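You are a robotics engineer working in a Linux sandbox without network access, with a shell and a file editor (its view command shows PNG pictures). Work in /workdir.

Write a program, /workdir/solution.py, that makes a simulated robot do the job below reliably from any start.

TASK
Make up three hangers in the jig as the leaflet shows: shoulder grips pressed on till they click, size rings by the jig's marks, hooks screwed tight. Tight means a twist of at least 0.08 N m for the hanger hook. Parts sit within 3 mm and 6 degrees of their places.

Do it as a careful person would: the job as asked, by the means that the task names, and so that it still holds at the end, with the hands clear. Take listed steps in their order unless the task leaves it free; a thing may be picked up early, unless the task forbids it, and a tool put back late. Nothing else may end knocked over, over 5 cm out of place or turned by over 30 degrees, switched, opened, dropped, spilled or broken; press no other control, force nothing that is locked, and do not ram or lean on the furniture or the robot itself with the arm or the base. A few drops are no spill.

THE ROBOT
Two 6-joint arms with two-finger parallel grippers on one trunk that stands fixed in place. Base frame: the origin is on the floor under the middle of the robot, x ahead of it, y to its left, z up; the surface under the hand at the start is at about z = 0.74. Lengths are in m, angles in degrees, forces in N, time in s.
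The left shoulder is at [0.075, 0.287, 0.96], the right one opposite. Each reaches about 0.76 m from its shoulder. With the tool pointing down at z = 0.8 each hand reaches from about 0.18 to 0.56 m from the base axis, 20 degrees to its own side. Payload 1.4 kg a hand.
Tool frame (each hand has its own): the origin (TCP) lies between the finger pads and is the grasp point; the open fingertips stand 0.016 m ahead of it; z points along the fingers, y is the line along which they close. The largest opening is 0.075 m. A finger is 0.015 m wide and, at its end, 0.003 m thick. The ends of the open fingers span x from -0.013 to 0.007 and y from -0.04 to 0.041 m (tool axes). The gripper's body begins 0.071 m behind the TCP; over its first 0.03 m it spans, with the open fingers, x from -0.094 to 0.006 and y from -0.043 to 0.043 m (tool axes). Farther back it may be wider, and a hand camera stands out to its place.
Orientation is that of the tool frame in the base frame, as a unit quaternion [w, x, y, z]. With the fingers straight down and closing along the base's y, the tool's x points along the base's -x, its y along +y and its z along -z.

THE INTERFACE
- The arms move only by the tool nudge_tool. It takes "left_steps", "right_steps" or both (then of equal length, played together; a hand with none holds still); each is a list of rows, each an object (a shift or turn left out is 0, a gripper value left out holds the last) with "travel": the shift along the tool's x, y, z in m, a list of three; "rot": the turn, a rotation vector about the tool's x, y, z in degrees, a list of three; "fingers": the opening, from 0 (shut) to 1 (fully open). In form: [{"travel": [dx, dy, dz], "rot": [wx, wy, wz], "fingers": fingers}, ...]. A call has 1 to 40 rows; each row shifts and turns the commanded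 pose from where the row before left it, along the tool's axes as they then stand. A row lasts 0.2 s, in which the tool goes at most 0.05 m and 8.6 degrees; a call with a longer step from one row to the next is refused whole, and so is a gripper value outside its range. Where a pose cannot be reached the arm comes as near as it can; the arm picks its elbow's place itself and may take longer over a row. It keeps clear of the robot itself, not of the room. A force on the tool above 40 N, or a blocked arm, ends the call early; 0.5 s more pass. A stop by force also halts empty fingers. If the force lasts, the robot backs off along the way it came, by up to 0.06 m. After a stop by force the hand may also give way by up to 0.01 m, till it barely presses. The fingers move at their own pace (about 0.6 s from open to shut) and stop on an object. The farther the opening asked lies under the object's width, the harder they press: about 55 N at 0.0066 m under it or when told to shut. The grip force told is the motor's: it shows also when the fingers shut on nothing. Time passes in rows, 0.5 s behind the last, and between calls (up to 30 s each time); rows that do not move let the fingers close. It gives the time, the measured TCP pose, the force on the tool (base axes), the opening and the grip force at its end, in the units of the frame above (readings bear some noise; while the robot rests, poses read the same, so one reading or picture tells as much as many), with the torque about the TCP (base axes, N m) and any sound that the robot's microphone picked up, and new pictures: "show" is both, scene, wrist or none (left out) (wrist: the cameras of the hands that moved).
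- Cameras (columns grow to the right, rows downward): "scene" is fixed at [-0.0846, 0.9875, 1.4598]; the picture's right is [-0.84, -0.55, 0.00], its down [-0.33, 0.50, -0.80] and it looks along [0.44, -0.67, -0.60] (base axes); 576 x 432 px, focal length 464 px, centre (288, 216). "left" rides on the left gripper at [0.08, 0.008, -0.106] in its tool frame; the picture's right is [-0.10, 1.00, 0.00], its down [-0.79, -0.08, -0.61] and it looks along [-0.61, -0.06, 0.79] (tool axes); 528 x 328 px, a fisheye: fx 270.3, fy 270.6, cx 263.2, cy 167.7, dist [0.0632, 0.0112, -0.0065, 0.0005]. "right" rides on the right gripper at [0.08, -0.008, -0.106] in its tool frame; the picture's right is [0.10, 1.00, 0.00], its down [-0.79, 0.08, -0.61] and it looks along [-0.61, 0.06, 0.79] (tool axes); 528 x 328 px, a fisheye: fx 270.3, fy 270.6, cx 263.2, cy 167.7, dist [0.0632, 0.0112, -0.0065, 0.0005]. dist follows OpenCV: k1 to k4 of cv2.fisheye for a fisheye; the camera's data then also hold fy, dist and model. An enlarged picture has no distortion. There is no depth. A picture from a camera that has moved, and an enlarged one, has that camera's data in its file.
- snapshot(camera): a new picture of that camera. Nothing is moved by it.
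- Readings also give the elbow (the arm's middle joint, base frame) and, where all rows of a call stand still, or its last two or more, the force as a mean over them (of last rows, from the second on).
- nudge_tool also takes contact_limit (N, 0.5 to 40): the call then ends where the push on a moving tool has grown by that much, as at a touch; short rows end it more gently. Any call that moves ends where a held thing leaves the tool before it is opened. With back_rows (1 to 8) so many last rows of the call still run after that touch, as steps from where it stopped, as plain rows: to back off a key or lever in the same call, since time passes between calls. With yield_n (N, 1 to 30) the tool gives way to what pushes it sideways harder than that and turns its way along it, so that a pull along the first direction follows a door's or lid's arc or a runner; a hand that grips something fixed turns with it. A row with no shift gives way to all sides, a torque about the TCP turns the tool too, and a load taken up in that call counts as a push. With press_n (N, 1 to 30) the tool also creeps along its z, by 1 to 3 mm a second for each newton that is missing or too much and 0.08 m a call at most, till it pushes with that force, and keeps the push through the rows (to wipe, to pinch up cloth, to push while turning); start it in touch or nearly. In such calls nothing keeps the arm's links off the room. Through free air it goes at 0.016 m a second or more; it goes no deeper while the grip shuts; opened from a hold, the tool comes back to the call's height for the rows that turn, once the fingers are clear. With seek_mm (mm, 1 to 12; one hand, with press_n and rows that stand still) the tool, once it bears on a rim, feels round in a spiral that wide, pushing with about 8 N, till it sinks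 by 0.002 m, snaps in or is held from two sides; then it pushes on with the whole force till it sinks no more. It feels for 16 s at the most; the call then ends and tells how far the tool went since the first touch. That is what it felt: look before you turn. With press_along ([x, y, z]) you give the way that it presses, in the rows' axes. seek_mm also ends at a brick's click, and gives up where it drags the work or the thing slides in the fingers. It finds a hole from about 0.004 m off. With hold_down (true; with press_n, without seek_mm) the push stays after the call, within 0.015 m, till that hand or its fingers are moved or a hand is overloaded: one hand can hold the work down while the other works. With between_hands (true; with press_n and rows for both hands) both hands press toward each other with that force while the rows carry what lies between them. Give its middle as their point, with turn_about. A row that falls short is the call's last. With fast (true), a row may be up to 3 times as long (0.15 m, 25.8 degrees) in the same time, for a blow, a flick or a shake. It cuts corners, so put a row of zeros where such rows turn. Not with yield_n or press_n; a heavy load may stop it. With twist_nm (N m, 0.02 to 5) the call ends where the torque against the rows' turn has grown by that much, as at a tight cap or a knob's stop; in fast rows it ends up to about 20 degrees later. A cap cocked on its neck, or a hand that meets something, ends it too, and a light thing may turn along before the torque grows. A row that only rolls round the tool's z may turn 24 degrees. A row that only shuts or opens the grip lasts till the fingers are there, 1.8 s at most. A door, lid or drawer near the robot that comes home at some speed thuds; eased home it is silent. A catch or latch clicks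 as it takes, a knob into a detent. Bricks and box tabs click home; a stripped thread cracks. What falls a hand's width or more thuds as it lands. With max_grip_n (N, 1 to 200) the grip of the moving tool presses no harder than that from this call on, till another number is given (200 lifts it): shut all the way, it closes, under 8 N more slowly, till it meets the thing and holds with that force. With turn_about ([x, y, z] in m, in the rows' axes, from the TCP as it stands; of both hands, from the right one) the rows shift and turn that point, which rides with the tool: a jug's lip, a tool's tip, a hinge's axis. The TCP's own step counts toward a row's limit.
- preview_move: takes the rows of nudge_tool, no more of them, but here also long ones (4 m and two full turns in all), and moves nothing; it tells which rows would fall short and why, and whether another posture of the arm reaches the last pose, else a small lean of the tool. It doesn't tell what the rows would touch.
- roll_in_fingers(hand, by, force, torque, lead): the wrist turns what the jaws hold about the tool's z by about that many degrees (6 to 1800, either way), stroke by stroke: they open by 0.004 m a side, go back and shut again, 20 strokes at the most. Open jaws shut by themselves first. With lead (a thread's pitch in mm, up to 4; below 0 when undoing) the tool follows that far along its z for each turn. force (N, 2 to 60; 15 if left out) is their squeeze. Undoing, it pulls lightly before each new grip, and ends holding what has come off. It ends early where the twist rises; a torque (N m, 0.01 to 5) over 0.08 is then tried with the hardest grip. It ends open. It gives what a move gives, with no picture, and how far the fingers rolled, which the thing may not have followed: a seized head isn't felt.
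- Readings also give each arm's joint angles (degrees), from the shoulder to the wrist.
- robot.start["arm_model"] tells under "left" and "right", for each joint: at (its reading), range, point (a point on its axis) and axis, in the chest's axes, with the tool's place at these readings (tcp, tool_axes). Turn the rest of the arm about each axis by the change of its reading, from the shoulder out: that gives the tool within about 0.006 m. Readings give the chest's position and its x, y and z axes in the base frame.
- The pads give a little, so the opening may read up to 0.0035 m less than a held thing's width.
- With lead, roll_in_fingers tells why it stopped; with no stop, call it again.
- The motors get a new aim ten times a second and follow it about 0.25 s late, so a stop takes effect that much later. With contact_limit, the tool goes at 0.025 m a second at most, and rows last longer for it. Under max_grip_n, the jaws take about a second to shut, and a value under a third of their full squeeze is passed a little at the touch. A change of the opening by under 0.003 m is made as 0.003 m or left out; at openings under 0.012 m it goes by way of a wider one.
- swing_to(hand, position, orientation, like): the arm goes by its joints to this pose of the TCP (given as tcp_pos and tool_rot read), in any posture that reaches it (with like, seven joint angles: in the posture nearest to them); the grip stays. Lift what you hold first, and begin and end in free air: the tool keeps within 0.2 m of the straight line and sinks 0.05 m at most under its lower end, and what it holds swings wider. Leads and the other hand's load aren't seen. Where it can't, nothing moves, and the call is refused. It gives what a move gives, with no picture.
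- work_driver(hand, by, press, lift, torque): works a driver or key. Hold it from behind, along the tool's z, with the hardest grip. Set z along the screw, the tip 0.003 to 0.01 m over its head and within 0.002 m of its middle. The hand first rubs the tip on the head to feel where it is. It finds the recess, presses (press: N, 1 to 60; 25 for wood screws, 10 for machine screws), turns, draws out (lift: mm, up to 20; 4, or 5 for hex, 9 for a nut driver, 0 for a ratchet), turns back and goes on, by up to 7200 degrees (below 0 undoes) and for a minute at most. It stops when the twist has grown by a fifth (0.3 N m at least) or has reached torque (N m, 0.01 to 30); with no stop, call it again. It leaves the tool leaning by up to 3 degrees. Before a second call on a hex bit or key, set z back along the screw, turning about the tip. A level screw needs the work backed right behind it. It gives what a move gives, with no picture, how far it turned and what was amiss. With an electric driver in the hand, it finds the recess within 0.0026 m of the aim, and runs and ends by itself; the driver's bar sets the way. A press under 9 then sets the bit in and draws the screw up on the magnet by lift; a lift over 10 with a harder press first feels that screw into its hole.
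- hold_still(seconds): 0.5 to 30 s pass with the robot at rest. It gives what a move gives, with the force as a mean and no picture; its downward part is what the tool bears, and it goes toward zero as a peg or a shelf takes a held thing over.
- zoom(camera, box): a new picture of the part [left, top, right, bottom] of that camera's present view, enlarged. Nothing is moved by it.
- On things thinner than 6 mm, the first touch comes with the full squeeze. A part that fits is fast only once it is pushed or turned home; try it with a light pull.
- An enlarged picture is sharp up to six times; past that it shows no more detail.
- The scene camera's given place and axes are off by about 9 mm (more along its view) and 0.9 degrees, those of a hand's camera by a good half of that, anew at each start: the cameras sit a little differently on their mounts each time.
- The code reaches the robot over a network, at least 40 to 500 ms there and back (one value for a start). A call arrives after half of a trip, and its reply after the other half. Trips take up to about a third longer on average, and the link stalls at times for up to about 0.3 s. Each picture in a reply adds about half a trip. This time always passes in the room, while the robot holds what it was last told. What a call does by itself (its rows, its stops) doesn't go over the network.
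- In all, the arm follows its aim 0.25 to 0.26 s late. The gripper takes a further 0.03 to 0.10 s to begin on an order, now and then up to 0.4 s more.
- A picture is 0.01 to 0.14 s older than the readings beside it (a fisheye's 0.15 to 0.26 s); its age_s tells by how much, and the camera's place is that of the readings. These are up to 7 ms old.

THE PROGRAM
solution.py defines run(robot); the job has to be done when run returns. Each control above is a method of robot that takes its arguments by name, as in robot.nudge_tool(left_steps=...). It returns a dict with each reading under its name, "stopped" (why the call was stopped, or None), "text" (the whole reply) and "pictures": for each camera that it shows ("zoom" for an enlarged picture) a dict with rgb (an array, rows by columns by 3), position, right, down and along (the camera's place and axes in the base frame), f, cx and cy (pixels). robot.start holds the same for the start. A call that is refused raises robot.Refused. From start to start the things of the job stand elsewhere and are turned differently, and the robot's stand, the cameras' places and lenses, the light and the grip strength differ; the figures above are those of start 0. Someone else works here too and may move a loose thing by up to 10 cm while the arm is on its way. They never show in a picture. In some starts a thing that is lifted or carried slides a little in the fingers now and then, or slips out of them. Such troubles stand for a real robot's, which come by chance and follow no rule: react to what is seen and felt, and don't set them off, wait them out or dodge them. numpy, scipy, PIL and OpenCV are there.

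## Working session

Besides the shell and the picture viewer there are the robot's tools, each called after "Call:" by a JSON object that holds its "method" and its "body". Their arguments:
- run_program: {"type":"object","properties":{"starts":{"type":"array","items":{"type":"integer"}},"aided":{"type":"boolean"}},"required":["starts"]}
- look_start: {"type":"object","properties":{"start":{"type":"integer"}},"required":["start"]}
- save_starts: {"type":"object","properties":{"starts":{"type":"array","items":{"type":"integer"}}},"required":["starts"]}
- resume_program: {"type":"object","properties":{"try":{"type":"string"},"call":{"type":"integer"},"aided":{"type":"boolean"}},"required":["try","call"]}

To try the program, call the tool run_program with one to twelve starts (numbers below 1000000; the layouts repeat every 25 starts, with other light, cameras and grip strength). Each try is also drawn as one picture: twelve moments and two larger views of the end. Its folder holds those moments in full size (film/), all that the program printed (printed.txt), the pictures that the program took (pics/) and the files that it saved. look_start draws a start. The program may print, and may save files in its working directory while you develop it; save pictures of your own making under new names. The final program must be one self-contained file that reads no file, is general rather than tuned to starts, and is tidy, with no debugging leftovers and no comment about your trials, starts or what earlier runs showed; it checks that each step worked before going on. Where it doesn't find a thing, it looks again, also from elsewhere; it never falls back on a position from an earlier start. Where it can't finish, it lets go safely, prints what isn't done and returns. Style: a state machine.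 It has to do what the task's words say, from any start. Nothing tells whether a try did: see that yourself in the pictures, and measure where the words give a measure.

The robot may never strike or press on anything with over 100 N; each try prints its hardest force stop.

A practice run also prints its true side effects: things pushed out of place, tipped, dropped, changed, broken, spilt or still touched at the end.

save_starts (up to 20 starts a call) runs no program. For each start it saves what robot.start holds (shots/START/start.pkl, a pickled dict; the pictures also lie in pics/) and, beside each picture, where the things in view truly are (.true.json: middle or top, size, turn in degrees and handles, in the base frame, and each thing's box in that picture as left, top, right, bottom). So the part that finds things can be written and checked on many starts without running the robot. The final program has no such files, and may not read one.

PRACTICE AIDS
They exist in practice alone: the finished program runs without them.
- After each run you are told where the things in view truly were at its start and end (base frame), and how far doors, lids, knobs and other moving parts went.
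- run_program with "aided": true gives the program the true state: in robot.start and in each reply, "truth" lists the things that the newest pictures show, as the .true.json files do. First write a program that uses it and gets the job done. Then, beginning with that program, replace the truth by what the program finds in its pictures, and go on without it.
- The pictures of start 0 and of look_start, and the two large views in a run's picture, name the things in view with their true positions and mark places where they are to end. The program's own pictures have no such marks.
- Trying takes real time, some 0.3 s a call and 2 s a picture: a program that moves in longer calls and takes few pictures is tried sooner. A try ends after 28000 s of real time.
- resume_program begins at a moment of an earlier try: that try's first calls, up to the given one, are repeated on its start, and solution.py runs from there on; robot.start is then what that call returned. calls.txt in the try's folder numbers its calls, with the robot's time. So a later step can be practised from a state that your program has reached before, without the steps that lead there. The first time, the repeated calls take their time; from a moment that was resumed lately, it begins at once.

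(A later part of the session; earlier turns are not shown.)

```bash
cd /workdir && cat src/h_planning.py src/j_job.py
```

```text
# ---------------------------------------------------------------- grasps

FINGER_TIP = np.array([(6.7, 0, 16), (-2.4, 0, 16), (-11.8, 0, 7.5), (-19.1, 0, -2.2), (7.3, 0, -12)]) * MM
PAD = np.array([-2, 0, 4]) * MM
HOVER, FINGER_ROOM = 34 * MM, 16 * MM
# A tool pose in the thing's frame, the width between the pads, and how unwelcome the grasp is
# for carrying the thing and for setting it in its place.
Grasp = collections.namedtuple('Grasp', 'pose width carrying setting')


def pinch(azimuth, tilt, tip_height, short=0.0):
    """A tool pose whose fingertips end at this height, with their pads about the z axis or short of it."""
    pose = aimed(0, tilt)
    pad = carry(pose, [1.5 * MM, 0, 11 * MM])
    return rz(azimuth) @ shift(-pad[0] - short, 0, tip_height - carry(pose, FINGER_TIP)[:, 2].min()) @ pose


def stud_pinch(azimuth, tilt):
    """A grasp of a lying bar's stud, with the fingers just clear of the wood. In the bar's frame."""
    pose = pinch(azimuth, tilt, 1.2 * MM)
    tip = carry(pose, FINGER_TIP)
    low = np.vstack([np.linspace(a, b, 20) for a, b in itertools.combinations(tip, 2)])
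    nearest = low[low[:, 2] < 13 * MM, 0].max()
    return inverse(BAR_LYING) @ shift(BAR_LYING[0, 3] - BAR_HEIGHT - 3.5 * MM - nearest) @ pose


def wood_pinch(y, z, slope, tilt):
    """A grasp across a lying bar at (y, z) in mm, leaning along the wood's slope. In the bar's frame."""
    middle = carry(BAR_LYING, np.array([0, y, z]) * MM)
    return inverse(BAR_LYING) @ shift(*middle[:2]) @ pinch(90 + slope, tilt, 2 * MM)


def side_pinch(shape, azimuth, tilt):
    """A grasp of a small part about its middle that serves when it has tumbled over."""
    return shift(*shape.middle) @ aimed(azimuth, tilt) @ shift(-1.5 * MM, 0, -13 * MM)


def lying_pinch(stance, angle, radius, turn, tilt):
    """A grasp of a lying hook with the very tips of the fingers, along the loop's radius that has this angle.

    About the loop's middle it spans the whole loop; out at the loop's radius it pinches the wire. In the hook's frame.
    """
    along = ry(-angle)[:3, 0]
    middle = carry(stance, [0, 0, LOOP_HEIGHT] + along * radius)
    return inverse(stance) @ shift(*middle[:2]) @ pinch(heading(stance[:3, :3] @ along) + turn, tilt, 0.0)


def loop_span(azimuth, tilt, slope):
    """A grasp across a hook's whole loop, with the pads on a diameter that has this slope."""
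    return shift(z=LOOP_HEIGHT) @ ry(-slope) @ aimed(azimuth, tilt) @ shift(*-PAD)


def loop_pinch(azimuth, tilt):
    """A grasp of a hook's wire from both faces of the loop, pointing at the loop's middle."""
    return shift(z=LOOP_HEIGHT) @ aimed(azimuth, tilt) @ shift(z=-LOOP_RADIUS) @ shift(*-PAD)


GRASPS = {
    'bar': [Grasp(stud_pinch(azimuth, tilt), 5 * MM, (tilt / 60) ** 2, ((tilt + 32) / 18) ** 2)
            for azimuth in (0, 180) for tilt in (-32, -26, -20, -10, 0, 15, 30)] +
           [Grasp(pinch(azimuth, tilt, BAR_HEIGHT + 4 * MM), 5 * MM, (tilt / 70) ** 2, 0.0)
            for azimuth in range(0, 360, 30) for tilt in (0, 15, 30, 45)] +
           [Grasp(wood_pinch(side * y, z, side * slope + turn, tilt), width * MM, (tilt / 60) ** 2 + y / 200, np.inf)
            for y, z, slope, width in ((45, 48.5, -23, 26), (105, 23, -23, 23.5), (155, 9.5, 0, 19))
            for side in (-1, 1) for turn in (0, 180) for tilt in (0, 18, 36)],
    'grip': [Grasp(pinch(azimuth, tilt, tip * MM), width * MM, (tilt / 60) ** 2, (tilt / 60) ** 2)
             for azimuth, tip, width in ((0, 9.5, 32), (90, 5, 20.5), (180, 9.5, 32), (270, 5, 20.5))
             for tilt in range(-20, 59, 6)] +
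            [Grasp(pinch(azimuth, tilt, 9.5 * MM, 7 * MM), 32 * MM, 1.0, 1.0)
             for azimuth in (0, 180) for tilt in (46, 49, 52, 55)] +
            [Grasp(side_pinch(GRIP, azimuth, tilt), width * MM, 1.0, 1.0)
             for azimuth, width in ((0, 32), (90, 20.5), (180, 32), (270, 20.5)) for tilt in range(60, 181, 30)],
    'ring': [Grasp(pinch(azimuth, tilt, 3 * MM), 19.5 * MM, (tilt / 60) ** 2, (tilt / 60) ** 2)
             for azimuth in range(0, 360, 20) for tilt in range(-18, 46, 9)] +
            [Grasp(side_pinch(RING, 0, tilt), 19.5 * MM, 1.0, 1.0) for tilt in (60, 75, 90, 105, 120)],
    'hook': [Grasp(loop_span(azimuth, tilt, slope), 47.5 * MM, (tilt / 90) ** 2, (tilt / 70) ** 2)
             for azimuth in (-90, 90) for tilt in range(-10, 61, 10) for slope in (0, 20, 40)] +
            [Grasp(loop_pinch(azimuth, tilt), 3.5 * MM, (tilt / 90) ** 2, (tilt / 70) ** 2 + 0.3)
             for azimuth in (0, 180) for tilt in range(-10, 61, 10)] +
            [Grasp(lying_pinch(stance, angle, 0.0, turn, tilt), 47.5 * MM, 1.0, ((34 - abs(tilt)) / 15) ** 2)
             for stance in HOOK_LYING for turn in (-90, 90) for angle in (0, 25) for tilt in (-34, -27, -10, 10, 30)] +
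            [Grasp(lying_pinch(stance, angle, LOOP_RADIUS, turn, tilt), 3.5 * MM, 1.5, np.inf)
             for stance in HOOK_LYING for turn in (-90, 90) for angle in range(60, 181, 30) for tilt in (0, 20, 40)],
}


def backed(tools, distance):
    """Tool poses drawn back as steeply upward as the pads allow."""
    closing, out = tools[..., :3, 1], np.array(tools)
    out[..., :3, 3] += unit([0, 0, 1] - closing[..., 2:] * closing) * distance
    return out


# ---------------------------------------------------------------- where parts go

# A pose for a part, the thing that it is set on there (None for the table), and how unwelcome it is to wait there.
Spot = collections.namedtuple('Spot', 'pose anchor cost')
# How a part is set on, in mm over its spot: it is lined up at its entry, within a tolerance (mm, degrees), and lowered
# to a depth; below a limit it is in. Then the heights at which it is let go and comes to rest, and how far the
# fingers open.
Fitting = collections.namedtuple('Fitting', 'entry tolerance depth limit release rest room')
FITTINGS = {'bar': Fitting(18, (1, 1, 1, 0.5, 1, 0.5), -3, 5, 0, 0, 16),
            'grip': Fitting(8.6, (0.5, 0.5, 1, 1.5, 1.5, 1), 3, 6.5, 4.5, 1.5, 6),
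            'ring': Fitting(25, (0.25, 0.25, 1, 2, 2, 20), 13, 19, 13, 0, 16),
            'hook': Fitting(11, (0.25, 0.25, 1, 1, 1, 10), 2, 7.5, 4, 4, 16)}
# How a part may wait on the table between two grasps, and how unwelcome that is.
STANCES = {'bar': [(BAR_LYING, 0.0), (UPRIGHT, 0.3)], 'grip': [(UPRIGHT, 0.0)], 'ring': [(UPRIGHT, 0.0)],
           'hook': [(UPRIGHT, 0.8)]}
REGRASP_COST, MOST_SPOTS = 1.0, 1500


def table_spots(cell, thing, stances, margin=16 * MM):
    """A sample of the spots on the table at which the thing is clear of all else."""
    low, size, step = np.array([-0.245, -0.62]), np.array([0.5, 1.26]), 4 * MM
    free = np.pad(np.ones((size / step).astype(int) - 2, np.uint8), 1)
    for shape, pose in cell.obstacles([thing]):
        for solid in shape.solids:
            cells = (carry(inverse(cell.jig.pose) @ pose, solid.corners)[:, :2] - low) / step
            cv2.fillConvexPoly(free, cv2.convexHull(cells[:, ::-1].round().astype(np.int32)), 0)
    room = cv2.distanceTransform(free, cv2.DIST_L2, 3) * step
    places, choices = np.mgrid[-0.21:0.2:0.03, -0.57:0.58:0.03].reshape(2, -1).T, []
    for (stance, cost), turn in itertools.product(stances, range(0, 360, 15)):
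        pose = rz(turn) @ stance
        cells = ((places[:, None] + carry(pose, thing.shape.points[::7])[:, :2] - low) / step).round().astype(int)
        cells = cells.clip(0, np.array(free.shape) - 1)
        choices += [(place, pose, cost + 0.3 * margin / least)
                    for place, least in zip(places, room[cells[..., 0], cells[..., 1]].min(1)) if least > margin]
    choices = [choices[k] for k in cell.random.permutation(len(choices))[:MOST_SPOTS]]
    return [Spot(cell.jig.pose @ shift(*place) @ pose, None, cost) for place, pose, cost in choices]


def waiting_spots(cell, thing):
    """Where a part can wait between two grasps: on the table, or a hook on a bare peg of the holder."""
    stances = STANCES[thing.kind]
    if not any(stance is thing.stance for stance, _ in stances):
        stances = stances + [(thing.stance, 0.0)]
    pegs = [Spot(raised(foot, PEG_HEIGHT - THREAD_DEPTH - HOLDER_HEIGHT) @ rz(turn), holder, 0.3)
            for holder in cell.of_kind('holder') for foot in peg_feet(holder) for turn in range(0, 360, 15)
            if thing.kind == 'hook' and part_at(cell, 'hook', foot) in (None, thing)]
    return table_spots(cell, thing, stances) + pegs


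def spots_as_held(cell, thing):
    """Spots on the table for a load just as it hangs in the fingers."""
    return table_spots(cell, thing, [(resting(thing.shape, thing.pose), 0.0)])


def tipping_spots(cell, thing):
    """Spots on the table at which a tumbled part, once let go, falls a quarter turn nearer to upright."""
    up = thing.pose[:3, 2]
    axis = unit(np.cross(up, [0, 0, 1])) if abs(up[2]) < 0.5 else thing.pose[:3, 1]
    return table_spots(cell, thing, [(resting(thing.shape, from_step(np.r_[0, 0, 0, axis * 73 * DEG]) @ thing.pose), 0.0)])


def release_pose(kind, spot):
    return raised(spot.pose, FITTINGS[kind].release * MM) if spot.anchor else spot.pose


# ---------------------------------------------------------------- choosing arm and grasp

Transfer = collections.namedtuple('Transfer', 'thing arm grasp spot final')
HAND_CORNERS = Solid(hand_shape(40).corners).corners


def tool_costs(arm, tools):
    """The strain of working at each of an array of tool poses; infinite where the table is in the way."""
    heights = tools[..., 2, :3] @ HAND_CORNERS.T + tools[..., 2, 3:]
    heights -= np.where(HAND_CORNERS[:, 2] < -0.03, 6 * MM, -3 * MM)
    costs = np.maximum(*(strain(arm.model.rough_joints(backed(tools, height))) for height in (0, HOVER)))
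    return np.where(heights.min(-1) > TABLE, costs, np.inf)


def hand_is_free(cell, arm, tool, gap, thing, margin=2.5 * MM):
    postures = [arm.model.joints(backed(tool, height)) for height in (2.5 * MM, HOVER)]
    return np.isfinite(postures).all() and all(cell.rooms(arm, q, gap, [thing], True).min() > margin for q in postures)


def cheapest_route(costs, carrying, waiting, goal_count):
    """The best chain of up to three (pose, grasp, pose) links from the first pose to one of the next `goal_count`."""
    at_pose, steps, best = np.r_[0.0, np.full(len(costs) - 1, np.inf)], [], (np.inf, [])
    for _ in range(3):
        taking = at_pose[:, None] + costs
        leaving = taking.min(0) + carrying + costs
        ending = leaving[1:1 + goal_count]
        steps.append((taking.argmin(0), leaving.argmin(1)))
        if ending.min() < best[0]:
            goal, grasp = np.unravel_index(ending.argmin(), ending.shape)
            links = [(steps[-1][0][grasp], grasp, goal + 1)]
            for origins, grasps in steps[-2::-1]:
                grasp = grasps[links[0][0]]
                links.insert(0, (origins[grasp], grasp, links[0][0]))
            best = (ending.min(), links)
        at_pose = leaving.min(1) + waiting
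    return best


def plan_route(cell, thing, goals, stops, failed):
    """The cost and the first transfer of the easiest way to bring a thing to one of the goals, by way of stops."""
    spots = [Spot(thing.pose, None, 0.0)] + goals + stops
    poses = np.array([release_pose(thing.kind, spot) for spot in spots])
    waiting = np.array([np.inf] * (1 + len(goals)) + [stop.cost + REGRASP_COST for stop in stops])
    choices = list(itertools.product(cell.arms, GRASPS[thing.kind]))
    carrying, setting = np.array([(grasp.carrying, grasp.setting) for _, grasp in choices]).T
    costs = np.stack([tool_costs(arm, poses @ grasp.pose) for arm, grasp in choices], 1)
    for old in failed:
        costs[0] += [old.thing is thing and old.arm is arm
                     and np.linalg.norm(step_between(old.grasp.pose, grasp.pose)[3:]) < 15 * DEG for arm, grasp in choices]
    costs += np.where([[spot.anchor is not None] for spot in spots], setting, 0)
    checked = set()
    for _ in range(400):
        cost, links = cheapest_route(costs, carrying, waiting, len(goals))
        for at, choice in {(at, choice) for start, choice, end in links for at in (start, end)} - checked:
            checked.add((at, choice))
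            arm, grasp = choices[choice]
            room = FITTINGS[thing.kind].room * MM if spots[at].anchor else FINGER_ROOM
            if not hand_is_free(cell, arm, poses[at] @ grasp.pose, grasp.width + room, thing):
                costs[at, choice] = np.inf
        if links and all(np.isfinite(costs[[start, end], choice]).all() for start, choice, end in links):
            return cost, Transfer(thing, *choices[links[0][1]], spots[links[0][2]], len(links) == 1)
        if not links:
            break
    return np.inf, None


def next_transfer(cell, things, goals, failed):
    """Which of these things to move next toward the goals, and how; grasps like those that failed cost more."""
    for regrasp, most in ((False, 1.6), (True, np.inf)):
        routes = [plan_route(cell, thing, goals, waiting_spots(cell, thing) if regrasp else [], failed)
                  for thing in things]
        cost, transfer = min(routes, key=lambda route: route[0])
        if cost < most:
            return transfer
    for thing in [thing for thing in things if thing.kind in ('grip', 'ring') and thing.stance is not UPRIGHT]:
        _, transfer = plan_route(cell, thing, tipping_spots(cell, thing), spots_as_held(cell, thing), failed)
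        if transfer:
            return transfer._replace(final=False)
    raise Trouble(f'no arm can bring a {things[0].kind} to its place')


def spot_for_load(cell, arm, spots):
    """The spot, of these, that suits the load best as it sits in the fingers; None if the arm can reach none."""
    thing = arm.load
    tools = np.array([release_pose(thing.kind, spot) for spot in spots]).reshape(-1, 4, 4) @ inverse(arm.hold)
    for k in cheapest(tool_costs(arm, tools) + [spot.cost for spot in spots], 100):
        if hand_is_free(cell, arm, raised(tools[k], 2 * MM), arm.gap, thing, 0.0):
            return spots[k]
    return None


# ---------------------------------------------------------------- the job

State = enum.Enum('State', 'WAKE LOCATE SURVEY READ_MARKS CHOOSE PICK DELIVER FASTEN INSPECT RECOVER GIVE_UP FINISH DONE')
# Per kind, in the leaflet's order: the height of its place over the bar's feet, its turns, and its places along a bar.
SEATS = {'bar': (0.0, (0, 180), [0.0]),
         'grip': (GRIP_SEAT, (0, 180), [NOTCH_MIDDLE, -NOTCH_MIDDLE]),
         'ring': (BAR_HEIGHT, range(0, 360, 20), [0.0]),
         'hook': (STUD_HEIGHT - THREAD_DEPTH, range(0, 360, 15), [0.0])}
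JIG_LOOKOUTS = [(0.49, 0.2), (0.42, 0.25), (0.6, 0.15), (0.52, -0.1), (0.52, 0.45)]
OVERVIEWS = [(-0.05, -0.38), (-0.14, -0.12), (-0.05, 0.38), (-0.15, 0.1), (0.08, -0.3), (-0.15, -0.5), (-0.15, 0.3),
             (0.08, 0.5), (0.08, -0.52), (0.08, 0.28), (-0.15, 0.55), (0.1, 0.0)]
MOST_SETBACKS, MOST_INSPECTIONS = 12, 2


class Place:
    """Where one part of a hanger is to end, and how far that has got."""

    def __init__(self, kind, slot, along):
        self.kind, self.slot, self.along, self.thing, self.done = kind, slot, along, None, False

    def __str__(self):
        side = f'{"left" if self.along > 0 else "right"} ' if self.along else ''
        return f'the {side}{self.kind} of the {("near", "middle", "far")[self.slot]} hanger'


class Job:
    """The state machine: each state is a method that does its work and returns the next state."""

    def __init__(self, robot):
        self.cell, self.marks, self.tied = Cell(robot), None, []
        self.places = [Place(kind, slot, along) for kind in SEATS for slot in (2, 1, 0) for along in SEATS[kind][2]]
        self.transfer, self.failed, self.last_seen = None, [], []
        self.setbacks, self.inspections = 0, 0

    def work(self, state):
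        while state is not State.DONE:
            NOTE('state', self, state)
            try:
                state = getattr(self, state.name.lower())()
            except (Trouble, self.cell.robot.Refused) as trouble:
                state = self.after_trouble(state, trouble)

    def after_trouble(self, state, trouble):
        print(f'{state.name}: {trouble}')
        self.setbacks += 2 if state is State.FASTEN else 1
        self.failed += [self.transfer] * (state in (State.PICK, State.DELIVER))
        self.forget(getattr(trouble, 'lost', None))
        if state in (State.GIVE_UP, State.FINISH):
            return State.FINISH if state is State.GIVE_UP else State.DONE
        return State.RECOVER if self.setbacks < MOST_SETBACKS else State.GIVE_UP

    def forget(self, lost):
        """Drops a thing from what is known; a hook missing from the holder puts all of the holder in doubt."""
        if lost is None:
            return
        gone = [lost]
        for holder in self.cell.of_kind('holder'):
            hooks = [part_at(self.cell, 'hook', foot) for foot in peg_feet(holder)]
            gone += [holder, *hooks] * (lost in hooks)
        self.cell.things = [thing for thing in self.cell.things if thing not in gone]
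        self.last_seen = [lost.middle[:2]]
        for place in self.places:
            if place.thing is lost:
                place.thing, place.done = None, False

    @property
    def place(self):
        """The place that is being worked on."""
        return next((place for place in self.places if not place.done), None)

    def spots(self, place):
        height, turns, _ = SEATS[place.kind]
        pose = self.cell.jig.pose @ shift(SLOTS[place.slot], place.along, REST_HEIGHT + height)
        bar = next(other.thing for other in self.places if other.slot == place.slot)
        return [Spot(pose @ rz(turn), self.cell.jig if place.kind == 'bar' else bar, 0.0) for turn in turns]

    def spot_taken(self, place):
        return min(self.spots(place), key=lambda spot: angle_between(spot.pose[:3, 0], place.thing.pose[:3, 0]))

    def colour(self, place):
        return self.marks[place.slot] if place.kind == 'ring' else KINDS[place.kind].colours[0]

    def missing(self):
        return [kind for kind in ('holder', *SEATS) if lacks(self.cell, kind)]

    def wake(self):
        """Finds each camera's place on its hand, and takes the arms out of the way."""
        for arm in self.cell.arms:
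            arm.sync()
            found = arm.find_camera(arm.lens)
            arm.move([PARKED])
            arm.relax()
            if not (found or arm.find_camera(arm.look())):
                print(f'the {arm.hand} camera does not show its fingers well')
        return State.CHOOSE

    def locate(self):
        """Finds the jig with each arm's camera."""
        cell = self.cell
        for arm in [arm for arm in cell.arms if arm not in self.tied]:
            points = ([cell.jig.middle[:2]] if cell.jig else []) + JIG_LOOKOUTS
            if not any(cell.move_to_vantage(arm, np.r_[point, TABLE], 0.44, 30) and look_for_jig(cell, arm)
                       for point in points):
                raise Trouble(f'the {arm.hand} camera does not find the jig')
            self.tied.append(arm)
        return State.CHOOSE

    def sweep(self, kinds):
        """Looks over the table from one place after another, till all things of these kinds are known."""
        cell = self.cell
        for point in self.last_seen + [cell.jig.middle[:2] + offset for offset in OVERVIEWS]:
            if not set(kinds) & set(self.missing()):
                break
            point = np.r_[point + cell.random.normal(0, 0.01 * self.setbacks, 2), TABLE]
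            arm = next((arm for arm in cell.by_nearness(point) if cell.move_to_vantage(arm, point, 0.34, 15)), None)
            if arm:
                register(cell, arm)
                look_for_parts(cell, arm, kinds, bool(self.last_seen))

    def views_of(self, kind, point, steep, turns):
        """While a kind is missing, brings one camera after another to see a point, and yields its arm."""
        for turn, arm in itertools.product(turns, self.cell.by_nearness(point)):
            if kind in self.missing() and self.cell.move_to_vantage(arm, point, 0.26, steep, turn):
                yield arm

    def survey(self):
        """Looks for what is missing: on the table, on the holder, and in the place that is being worked on."""
        cell, place = self.cell, self.place
        self.sweep(['holder', 'bar', 'ring', 'grip'])
        for holder in cell.of_kind('holder'):
            for arm in self.views_of('hook', holder.middle + [0, 0, 0.04], 50, (0, 45, -45)):
                sight(cell, arm, holder, 3, 3)
                for foot in sorted(peg_feet(holder), key=lambda foot: np.linalg.norm(foot[:3, 3] - arm.tool[:3, 3])):
                    look_at_spot(cell, arm, Thing('hook', foot))
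        if self.last_seen and place:
            pose = raised(self.spots(place)[0].pose, FITTINGS[place.kind].rest * MM)
            guess = Thing(place.kind, pose, self.colour(place))
            for arm in self.views_of(place.kind, guess.middle, 40, (0, 40)):
                register(cell, arm)
                look_at_spot(cell, arm, guess)
        self.sweep(['hook'])
        if self.missing():
            raise Trouble(f'not all are found: {", ".join(self.missing())}')
        return State.CHOOSE

    def read_marks(self):
        """Reads which colour the jig marks for each slot; the close looks also tie both arms to the jig."""
        cell, patches = self.cell, collections.defaultdict(list)
        for arm, look in itertools.product(cell.arms, ((0.3, 55, 25), (0.27, 20, -25), (0.25, 65, -15))):
            if cell.move_to_vantage(arm, cell.jig.middle, *look) and register(cell, arm):
                for colour, places in mark_patches(arm.look(cell.jig.middle, 0.13), cell.screens(), cell.jig).items():
                    patches[colour] += places.tolist()
        NOTE('marks', patches)
        across = {colour: np.median(places) for colour, places in patches.items() if len(places) > 100}
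        if len(across) < len(SLOTS) or np.diff(sorted(across.values())).min() < 0.04:
            raise Trouble('the marks of the jig are not clear')
        self.marks = sorted(across, key=across.get)
        return State.CHOOSE

    def choose(self):
        """Decides what comes next, by what is known and what is done."""
        cell, place = self.cell, self.place
        if len(self.tied) < len(cell.arms):
            return State.LOCATE
        if any(arm.load for arm in cell.arms):
            return State.DELIVER
        if self.missing():
            return State.SURVEY
        if self.marks is None:
            return State.READ_MARKS
        if place is None:
            return State.INSPECT
        there = place.thing or part_at(cell, place.kind, self.spots(place)[0].pose)
        place.thing = there if there and not there.askew else None
        if place.thing:
            return State.FASTEN
        loose = [thing for thing in cell.of_kind(place.kind)
                 if thing.colour == self.colour(place) and all(other.thing is not thing for other in self.places)]
        askew = [thing for thing in loose if thing.askew]
        self.transfer = next_transfer(cell, askew or loose, self.spots(place), self.failed)
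        return State.PICK

    def pick(self):
        take(self.cell, self.transfer.arm, self.transfer.thing, self.transfer.grasp)
        return State.DELIVER

    def deliver(self):
        """Brings the load to its place, or to where it waits for another grasp."""
        cell, (thing, arm, _, stop, final) = self.cell, self.transfer
        hopeless = sum(old is self.transfer for old in self.failed) >= 2
        spot = None if hopeless else spot_for_load(cell, arm, self.spots(self.place) if final else [stop])
        if spot and final:
            set_on(cell, arm, spot)
            self.place.thing = thing
            return State.FASTEN
        self.lay_down(arm, spot)
        self.failed, self.setbacks = [old for old in self.failed if old.thing is not thing], self.setbacks + 1
        return State.CHOOSE if self.setbacks < MOST_SETBACKS else State.GIVE_UP

    def lay_down(self, arm, spot=None, searches=(waiting_spots, spots_as_held)):
        for search in searches:
            spot = spot or spot_for_load(self.cell, arm, search(self.cell, arm.load))
        if spot is None:
            raise Trouble(f'there is no spot for the {arm.load.kind}')
        (set_on if spot.anchor else put_down)(self.cell, arm, spot)

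    def fasten(self):
        """Presses a grip home or screws a hook tight; bars and rings are done once they sit."""
        place, spot = self.place, self.spot_taken(self.place)
        if place.kind == 'hook':
            screw_tight(self.cell, place.thing, spot)
        else:
            if place.kind == 'grip':
                press_home(self.cell, place.thing, spot)
            place.thing.pose = spot.pose
        place.done, self.setbacks = True, 0
        return State.CHOOSE

    def inspect(self):
        """Looks the hangers over from several sides; a part that is not seen in its place is taken up again."""
        cell, unseen, middle = self.cell, self.places, self.cell.jig.middle + [0, 0, 0.06]
        for arm, look in itertools.product(cell.by_nearness(middle), ((0.3, 35, 0), (0.3, 40, 45), (0.3, 40, -45))):
            if unseen and cell.move_to_vantage(arm, middle, *look) and register(cell, arm):
                unseen = [place for place in unseen if seen_height(cell, arm, place.thing, self.spot_taken(place)) > 2.5]
        self.inspections += 1
        for place in unseen:
            print(f'INSPECT: {place} is not seen in its place')
            place.done = False
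            self.forget(place.thing if place.kind in ('bar', 'ring') else None)
        return State.CHOOSE if unseen and self.inspections < MOST_INSPECTIONS else State.FINISH

    def recover(self):
        """Gets the hands out of touch, whatever they were doing."""
        for arm in self.cell.arms:
            arm.rest()
            if not arm.synced:
                arm.sync()
            if not arm.parked:
                if not arm.load:
                    arm.fingers(arm.gap + 10 * MM)
                arm.move([lifted(arm, arm.q, HOVER)], 0.3)
                arm.relax()
            if arm.load:
                sight_load(self.cell, arm)
        return State.CHOOSE

    def give_up(self):
        """Lets go safely of what the hands hold."""
        self.recover()
        for arm in self.cell.arms:
            if arm.load:
                self.lay_down(arm, searches=[spots_as_held])
        return State.FINISH

    def finish(self):
        """Tells what is not done, and takes the hands away."""
        undone = [str(place) for place in self.places if not place.done]
        print('Not done: ' + ', '.join(undone) if undone else 'All three hangers are made up.')
        for arm in self.cell.arms:
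            self.cell.park(arm)
        return State.DONE
```

```bash
cd /workdir && cat src/e_arm.py src/a_geometry.py
```

```text
# ---------------------------------------------------------------- driving an arm

FRICTION, LOAD_FRICTION = np.array([0.22, 0.38, 0.75, 0.55, 0.63, 0.6]), np.array([0, 0.085, 0, 0.2, 0, 0])
NUDGE_SCATTER = np.array([0.06, 0.08, 0.1, 0.06, 0.05, 0.05])
STIFFNESS = np.array([80, 80, 80, 10, 10, 10]) * DEG
FULL_GAP = 0.075
SHOULDER = np.eye(6)[1]
PARKED = np.array([-35, -25, 95, 60, 90, 0.0])


class Trouble(Exception):
    """A step did not go as planned; `lost` is a thing whose place is no longer known."""

    def __init__(self, text, lost=None):
        super().__init__(text)
        self.lost = lost


class Unseen(Trouble):
    """The cameras do not show a thing where it should be."""


class SlidOff(Trouble):
    """The fingers have slid off what they held."""


def best_nudge(slope, miss):
    """The joint changes that best undo a miss, given that each joint that moves lands a little off."""
    choices = []
    for used in itertools.product((0.0, 1.0), repeat=6):
        part = slope * used
        change = np.linalg.solve(part.T @ part + 0.05 * np.eye(6), part.T @ miss)
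        choices.append((((miss - part @ change) ** 2).sum() + ((part * NUDGE_SCATTER) ** 2).sum(), change))
    return min(choices[1:], key=lambda choice: choice[0])[1]


class Arm:
    """One arm: its readings, its calibration, and moves planned in joint space."""

    def __init__(self, robot, hand):
        self.robot, self.hand = robot, hand
        self.model, self.camera = Calibration(hand), camera_mount(hand)
        self.q, self.trend = np.delete(robot.start[hand + '_joint angles'], 2), np.zeros(6)
        self.aim, self.synced, self.stickiness = self.q, False, np.zeros((2, 6))
        self.lens, self.tone = View(robot.start['pictures'][hand]), np.zeros(3)
        self.load, self.hold, self.held_gap, self.heard = None, None, 0.0, ''
        self.read(robot.start)

    def read(self, reply):
        """Takes in a reply; the joint and pose readings together are finer than either."""
        q = np.delete(reply[self.hand + '_joint angles'], 2)
        miss = reply[self.hand + '_tcp_pos'] - forward(q, self.hand)[:3, 3]
        slope = jacobian(q, self.hand)[:3]
        q = q + slope.T @ np.linalg.solve(slope @ slope.T + np.eye(3) * (2.5 * MM) ** 2, miss)
        change = q - self.q
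        self.trend = np.clip(self.trend + change / 0.15, -1, 1)
        self.model.fade(abs(change).max())
        self.q, self.gap = q, reply[self.hand + '_finger_gap']
        self.heard += str(reply.get('heard') or '')
        if reply.get('stopped'):
            self.aim, self.synced = self.q, False
        if self.load is not None:
            self.load.pose = self.tool @ self.hold
            if self.gap < self.held_gap / 2:
                lost, self.load = self.load, None
                raise Trouble(f'the {lost.kind} slipped out of the fingers', lost)

    @property
    def tool(self):
        return self.model.tool(self.q, self.trend)

    @property
    def parked(self):
        return abs(self.q - PARKED).max() < 5

    def joints(self, pose):
        return self.model.joints(pose, self.trend)

    def friction(self, q):
        """How far each joint trails its command in this posture."""
        return FRICTION + LOAD_FRICTION * abs(gravity_torques(q, self.hand))

    def rest(self):
        self.read(self.robot.hold_still(seconds=0.5))

    def sync(self, lift=0.0):
        """Makes the commanded pose known again by naming it outright, with the shoulder lifted by some degrees."""
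        pose = forward(self.q - SHOULDER * lift, self.hand)
        x, y, z, w = Rotation.from_matrix(pose[:3, :3]).as_quat()
        with contextlib.suppress(self.robot.Refused):
            self.read(self.robot.swing_to(hand=self.hand, position=pose[:3, 3].tolist(), orientation=[w, x, y, z],
                                          like=np.insert(self.q, 2, 0).tolist()))
            self.aim, self.synced = joints_for(pose, self.hand), True

    def _call(self, rows, **options):
        reply = self.robot.nudge_tool(**{self.hand + '_steps': rows}, **options)
        NOTE('call', self, reply)
        self.read(reply)
        if reply['stopped']:
            kind = SlidOff if 'left the tool' in reply['stopped'] else Trouble
            raise kind(f'the {self.hand} arm was stopped: {reply["stopped"]}')

    def drive(self, aims, pace=1.0, dwell=0):
        """Commands these joint angles in turn. Pace 1 is full speed; `dwell` adds rows at rest."""
        if not np.isfinite(aims).all():
            raise Trouble(f'the {self.hand} arm cannot reach that far')
        rows, pose = [], forward(self.aim, self.hand)
        for aim in aims:
            speeds = np.array([jacobian(q, self.hand) @ (aim - self.aim) for q in np.linspace(self.aim, aim, 7)])
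            size = max((np.linalg.norm(speeds.reshape(-1, 2, 3), axis=2) / [0.04, 7 * DEG]).max(),
                       abs(aim - self.aim).max() / 6)
            for q in np.linspace(self.aim, aim, int(size / pace) + 2)[1:]:
                last, pose = pose, forward(q, self.hand)
                step = step_between(last, pose)
                rows.append({'travel': step[:3].tolist(), 'rot': (step[3:] / DEG).tolist()})
            self.aim = np.array(aim, float)
        rows += [{}] * dwell
        for first in range(0, len(rows), 40):
            self._call(rows[first:first + 40])

    def move(self, path, pace=1.0, slack=5.0):
        """Takes the joints along a path, each aimed ahead by what friction will hold it back."""
        aims = [q + self.friction(q) * np.clip((q - last) / 0.15, -1, 1) for last, q in zip([self.q, *path], path)]
        self.drive(aims, pace)
        if abs(self.q - path[-1]).max() > slack:
            self.aim, self.synced = self.q, False
            raise Trouble(f'the {self.hand} arm did not arrive')

    def glide(self, goal, pace=0.4):
        """Takes the tool to a pose in a straight line."""
        start = self.tool
        step = step_between(start, goal)
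        count = int(max(np.linalg.norm(step[:3]) / (8 * MM), np.linalg.norm(step[3:]) / (4 * DEG))) + 1
        self.move([self.joints(start @ from_step(step * (k + 1) / count)) for k in range(count)], pace)

    def relax(self):
        """Commands the present posture, so that no joint creeps on."""
        self.drive([self.q])

    def nudge(self, change):
        """Pushes joints just past their friction and lets go again; learns how hard to push."""
        start, way, joints = self.q, np.sign(change), np.arange(6)
        side, friction = (way > 0).astype(int), self.friction(start)
        self.drive([start + change + way * (friction + self.stickiness[side, joints])] * 3 + [start + change])
        NOTE('nudge', self, start, change)
        short = np.clip(way * (start + change - self.q), -0.4, 0.4)
        stuck = abs(self.q - start) < 0.4 * abs(change)
        self.stickiness[side, joints] += 0.3 * short + 0.06 * stuck
        self.stickiness = np.clip(self.stickiness, -friction, 1.0)

    def _miss(self, q, goal, point):
        """The shift of a point that rides with the tool, and the turn, from a posture to a goal; in the room's axes."""
        tool = self.model.tool(q, self.trend)
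        return np.r_[carry(goal, point) - carry(tool, point), tool[:3, :3] @ step_between(tool, goal)[3:]]

    def _slope(self, q, point):
        return jacobian(q, self.hand, carry(forward(q, self.hand), point))

    def settle(self, goal, tolerance, point=np.zeros(3), tries=8):
        """Nudges single joints till the tool has the goal pose, within a tolerance (mm, degrees) at the point."""
        scale = MM_DEG * tolerance
        for _ in range(tries):
            miss = self._miss(self.q, goal, point) / scale
            if abs(miss).max() <= 1:
                break
            self.nudge(best_nudge(self._slope(self.q, point) / scale[:, None], miss))

    def landing(self, point, height):
        """The readings at which the shoulder alone brings a point that rides with the tool to this height."""
        q = self.q
        for _ in range(3):
            q = q + SHOULDER * (height - carry(self.model.tool(q, self.trend), point)[2]) / self._slope(q, point)[2, 1]
        return q

    def landing_miss(self, goal, point):
        return self._miss(self.landing(point, carry(goal, point)[2]), goal, point) / MM_DEG

    def line_up(self, goal, tolerance, point, tries=14):
        """Hovers a centimetre over the goal pose, so that the shoulder alone would lower the tool onto it."""
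        floor = carry(goal, point)[2]
        for attempt in range(tries):
            miss, q = self.landing_miss(goal, point) / tolerance, self.landing(point, floor)
            slope, change = self._slope(q, point), np.zeros(6)
            if abs(miss).max() > 1:
                level = slope - np.outer(slope[:, 1], slope[2] / slope[2, 1])
                change = best_nudge(level / (MM_DEG * tolerance)[:, None], miss) * (1 - SHOULDER)
            height = carry(self.tool, point)[2] + slope[2] @ change - floor
            if not 5 * MM < height < 16 * MM:
                change = change + SHOULDER * (10.5 * MM - height) / slope[2, 1]
            if not change.any():
                break
            self.nudge(change)
        NOTE('lined', attempt, self.landing_miss(goal, point))

    def lower(self, point, height):
        """Brings a point that rides with the tool to this height by the shoulder alone."""
        q = self.landing(point, height)
        self.drive([q + SHOULDER * self.friction(q) * np.sign(q - self.q)], 0.06, dwell=2)
        self.relax()

    def deflection(self, q, force, point):
        """How far beyond a posture the command must lie for a blocked point of the tool to push with a force."""
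        spring = self._slope(q, point)[:3].T @ force / DEG / STIFFNESS
        return spring + np.clip(spring, -self.friction(q), self.friction(q))

    def fingers(self, gap, force=200):
        self._call([{'fingers': float(np.clip(gap / FULL_GAP, 0, 1))}], max_grip_n=force)

    def _picture(self, point, radius):
        if point is None:
            return self.robot.snapshot(camera=self.hand)['pictures'][self.hand]
        local = carry(inverse(self.tool @ self.camera), point)
        half = np.clip(self.lens.focal[0] * np.arctan2(radius, np.linalg.norm(local)), 40, 163)
        middle = np.clip(self.lens.pixels(local), half, np.array(self.lens.rgb.shape[1::-1]) - half)
        box = np.r_[middle - half, middle + half].round().astype(int).tolist()
        return self.robot.zoom(camera=self.hand, box=box)['pictures']['zoom']

    def look(self, point=None, radius=0.0):
        """A picture from the hand's camera at rest: whole, or enlarged about a ball in the room."""
        for _ in range(3):
            view = View(self._picture(point, radius), self.tone)
            crept = step_between(view.pose, forward(self.q, self.hand) @ camera_mount(self.hand))[3:]
            if np.linalg.norm(crept) < 0.22 * DEG:
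                break
            NOTE('crept', np.linalg.norm(crept) / DEG)
            self.rest()
        view.pose = self.tool @ self.camera
        return view

    def find_camera(self, view):
        """Finds the camera's true place on the hand from where it sees the fingers."""
        view.pose, outline = camera_mount(self.hand), finger_outline(self.gap)
        fits = []
        for depth in (-10 * MM, 0, 10 * MM):
            guess = shift(*view.pose[:3, 2] * depth)
            for middle, offset in best_shifts(view, outline, guess, (), 45, 2):
                start = shift(*(view.rays(middle + offset) - view.rays(middle)) * (0.13 + depth)) @ guess
                fits.append(Fit(outline, [view], np.eye(4), [8 * MM] * 3 + [0.5 * DEG] * 3, (), (6, 4, 2), start))
        best = max(fits, key=lambda fit: fit.support)
        if best.support > 0.7:
            self.camera = inverse(best.pose) @ view.pose
        return best.support > 0.7

    def screen(self):
        """The hand as something that hides part of its own picture."""
        return hand_shape(round(self.gap / MM), False), self.tool

    def body(self):
        """The arm and its hand as placed shapes; none while it is parked out of the way."""
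        if self.parked:
            return []
        links = self.model.links(self.q)
        return [(hand_shape(round(self.gap / MM)), links[-1])] + [(shape, links[k]) for k, shape in LIMBS.items()]
import collections
import contextlib
import enum
import functools
import itertools

import cv2
import numpy as np
from scipy.sparse.csgraph import dijkstra
from scipy.spatial import ConvexHull
from scipy.spatial.transform import Rotation

MM = 0.001
DEG = np.pi / 180
MM_DEG = np.array([MM, MM, MM, DEG, DEG, DEG])


# ---------------------------------------------------------------- poses

def unit(v):
    v = np.asarray(v, float)
    return v / (np.linalg.norm(v, axis=-1, keepdims=True) + 1e-12)


def rx(deg):
    c, s = np.cos(deg * DEG), np.sin(deg * DEG)
    return np.array([[1, 0, 0, 0], [0, c, -s, 0], [0, s, c, 0], [0, 0, 0, 1.0]])


def ry(deg):
    c, s = np.cos(deg * DEG), np.sin(deg * DEG)
    return np.array([[c, 0, s, 0], [0, 1, 0, 0], [-s, 0, c, 0], [0, 0, 0, 1.0]])


def rz(deg):
    c, s = np.cos(deg * DEG), np.sin(deg * DEG)
    return np.array([[c, -s, 0, 0], [s, c, 0, 0], [0, 0, 1, 0], [0, 0, 0, 1.0]])


def shift(x=0.0, y=0.0, z=0.0):
    pose = np.eye(4)
    pose[:3, 3] = x, y, z
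    return pose


def inverse(pose):
    out = np.eye(4)
    out[:3, :3] = pose[:3, :3].T
    out[:3, 3] = -pose[:3, :3].T @ pose[:3, 3]
    return out


def carry(pose, points):
    return np.asarray(points, float) @ pose[:3, :3].T + pose[:3, 3]


def from_step(step):
    """Pose of a step: a shift (m) and a rotation vector (rad)."""
    pose = shift(*step[:3])
    pose[:3, :3] = cv2.Rodrigues(np.array(step[3:], float))[0]
    return pose


def step_between(a, b):
    """The step that leads from pose a to pose b, in the axes of a."""
    pose = inverse(a) @ b
    return np.r_[pose[:3, 3], Rotation.from_matrix(pose[:3, :3]).as_rotvec()]


def step_map(pose):
    """Turns a small step in a pose's axes into the same motion in its parent's axes."""
    turn, place = pose[:3, :3], pose[:3, 3]
    return np.block([[turn, np.cross(place, turn.T).T], [np.zeros((3, 3)), turn]])


def raised(pose, height):
    return shift(z=height) @ pose


def spread(sizes, about=np.eye(4)):
    """The covariance of a step with these doubts (mm, degrees) along the axes of a pose."""
    return step_map(about) @ np.diag((np.array(sizes) * MM_DEG) ** 2) @ step_map(about).T


def aimed(azimuth, tilt):
    """Tool axes: fingers down, then leaning out toward the azimuth with the camera trailing."""
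    return rz(azimuth) @ ry(180 - tilt)


def heading(axis):
    return np.arctan2(axis[1], axis[0]) / DEG


def wrap(deg, period=360):
    return (deg + period / 2) % period - period / 2


def angle_between(a, b):
    return np.arccos(np.clip(unit(a) @ unit(b), -1, 1)) / DEG


def cheapest(costs, most):
    """Indices of the lowest finite costs, in rising order."""
    order = np.argsort(costs)[:most]
    return order[np.isfinite(costs[order])]


# ---------------------------------------------------------------- arm kinematics

SIDE = {'left': 1, 'right': -1}
JOINT_LOW = np.array([-148, -88, 2, -88, 2, -118.0])
JOINT_HIGH = np.array([173, 118, 175, 88, 178, 118.0])
SHOULDER_OUT, UPPER_ARM, FOREARM, FOREARM_OFF = 0.02, 0.264, 0.245, 0.06
WRIST, HAND, HAND_OFF = 0.07404, 0.16625, 0.044
LINK_MASSES = ((1, 1.3, (0, 0, 0.13)), (2, 1.0, (-0.04, 0, 0.12)), (3, 0.45, (0, 0, 0.05)),
               (4, 0.4, (0, 0, 0.02)), (5, 0.7, (-0.04, 0, -0.09)))


def arm_base(hand):
    return np.array([0.06, 0.3 * SIDE[hand], 0.96])


def link_poses(q, hand):
    """Poses of the six links; the last one is the tool frame."""
    s = SIDE[hand]
    steps = (shift(*arm_base(hand)) @ rz(-s * q[0]),
             shift(SHOULDER_OUT) @ ry(q[1]),
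             shift(z=UPPER_ARM) @ ry(q[2]),
             shift(-FOREARM_OFF, 0, FOREARM) @ ry(q[3]),
             shift(z=WRIST) @ rx(-s * (q[4] - 90)),
             shift(z=HAND) @ rz(-s * q[5]) @ shift(HAND_OFF))
    return list(itertools.accumulate(steps, np.matmul))


def forward(q, hand):
    return link_poses(q, hand)[-1]


def joints_for(poses, hand):
    """Joint angles (degrees) that give a tool pose, or each of an array of them; NaN where out of reach."""
    s = SIDE[hand]
    across, ahead = poses[..., :3, 0], poses[..., :3, 2]
    wrist = poses[..., :3, 3] - HAND_OFF * across - HAND * ahead - arm_base(hand)
    pan = np.arctan2(wrist[..., 1], wrist[..., 0])
    outward = np.stack([np.cos(pan), np.sin(pan), 0 * pan], -1)
    sideways = np.stack([-np.sin(pan), np.cos(pan), 0 * pan], -1)
    pitch = np.arctan2((ahead * outward).sum(-1), ahead[..., 2]) % (2 * np.pi)
    lean = np.arcsin(np.clip(-(ahead * sideways).sum(-1), -1, 1))
    unrolled = unit(np.cross(sideways, ahead))
    roll = np.arctan2((across * np.cross(ahead, unrolled)).sum(-1), (across * unrolled).sum(-1))
    out = np.hypot(wrist[..., 0], wrist[..., 1]) - SHOULDER_OUT - WRIST * np.sin(pitch)
    up = wrist[..., 2] - WRIST * np.cos(pitch)
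    fore = np.hypot(FOREARM, FOREARM_OFF)
    c = (out * out + up * up - UPPER_ARM ** 2 - fore ** 2) / (2 * UPPER_ARM * fore)
    bend = np.where(abs(c) <= 1, np.arccos(np.clip(c, -1, 1)), np.nan)
    shoulder = np.arctan2(out, up) - np.arctan2(fore * np.sin(bend), UPPER_ARM + fore * c)
    elbow = bend + np.arctan2(FOREARM_OFF, FOREARM)
    q = np.stack([-s * pan, shoulder, elbow, pitch - shoulder - elbow, np.pi / 2 - s * lean, -s * roll], -1)
    return q / DEG + 0 * bend[..., None]


def strain(q):
    """How awkward a posture is: 0 is easy, infinite is out of reach or at a joint's end."""
    room = np.minimum(q - JOINT_LOW, JOINT_HIGH - q)
    room[..., 4] = 0.6 * room[..., 4]
    cost = (np.clip(1 - room / 40, 0, 1) ** 2).sum(-1) + (np.maximum(54 - q[..., 2], 0) / 13) ** 2
    return np.where((room.min(-1) > 5) & (q[..., 2] > 32), cost, np.inf)


def jacobian(q, hand, point=None):
    """Velocity (m) of a point that rides with the tool, and turn (rad), per degree of each joint."""
    links, s = link_poses(q, hand), SIDE[hand]
    point = links[5][:3, 3] if point is None else point
    links[5] = links[5] @ shift(-HAND_OFF)
    axes = np.array([sign * link[:3, k] for link, k, sign in zip(links, (2, 1, 1, 1, 0, 2), (-s, 1, 1, 1, -s, -s))])
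    arms = point - np.array([link[:3, 3] for link in links])
    return np.vstack([np.cross(axes, arms).T, axes.T]) * DEG


def gravity_torques(q, hand):
    links, torques = link_poses(q, hand), np.zeros(6)
    axes = {1: links[1][:3, 1], 2: links[2][:3, 1], 3: links[3][:3, 1], 4: -SIDE[hand] * links[4][:3, 0]}
    for k, mass, middle in LINK_MASSES:
        centre = carry(links[k], middle)
        for j in range(1, min(k, 4) + 1):
            lever = centre - links[j][:3, 3]
            torques[j] -= 9.81 * mass * (axes[j][0] * lever[1] - axes[j][1] * lever[0])
    return torques
```

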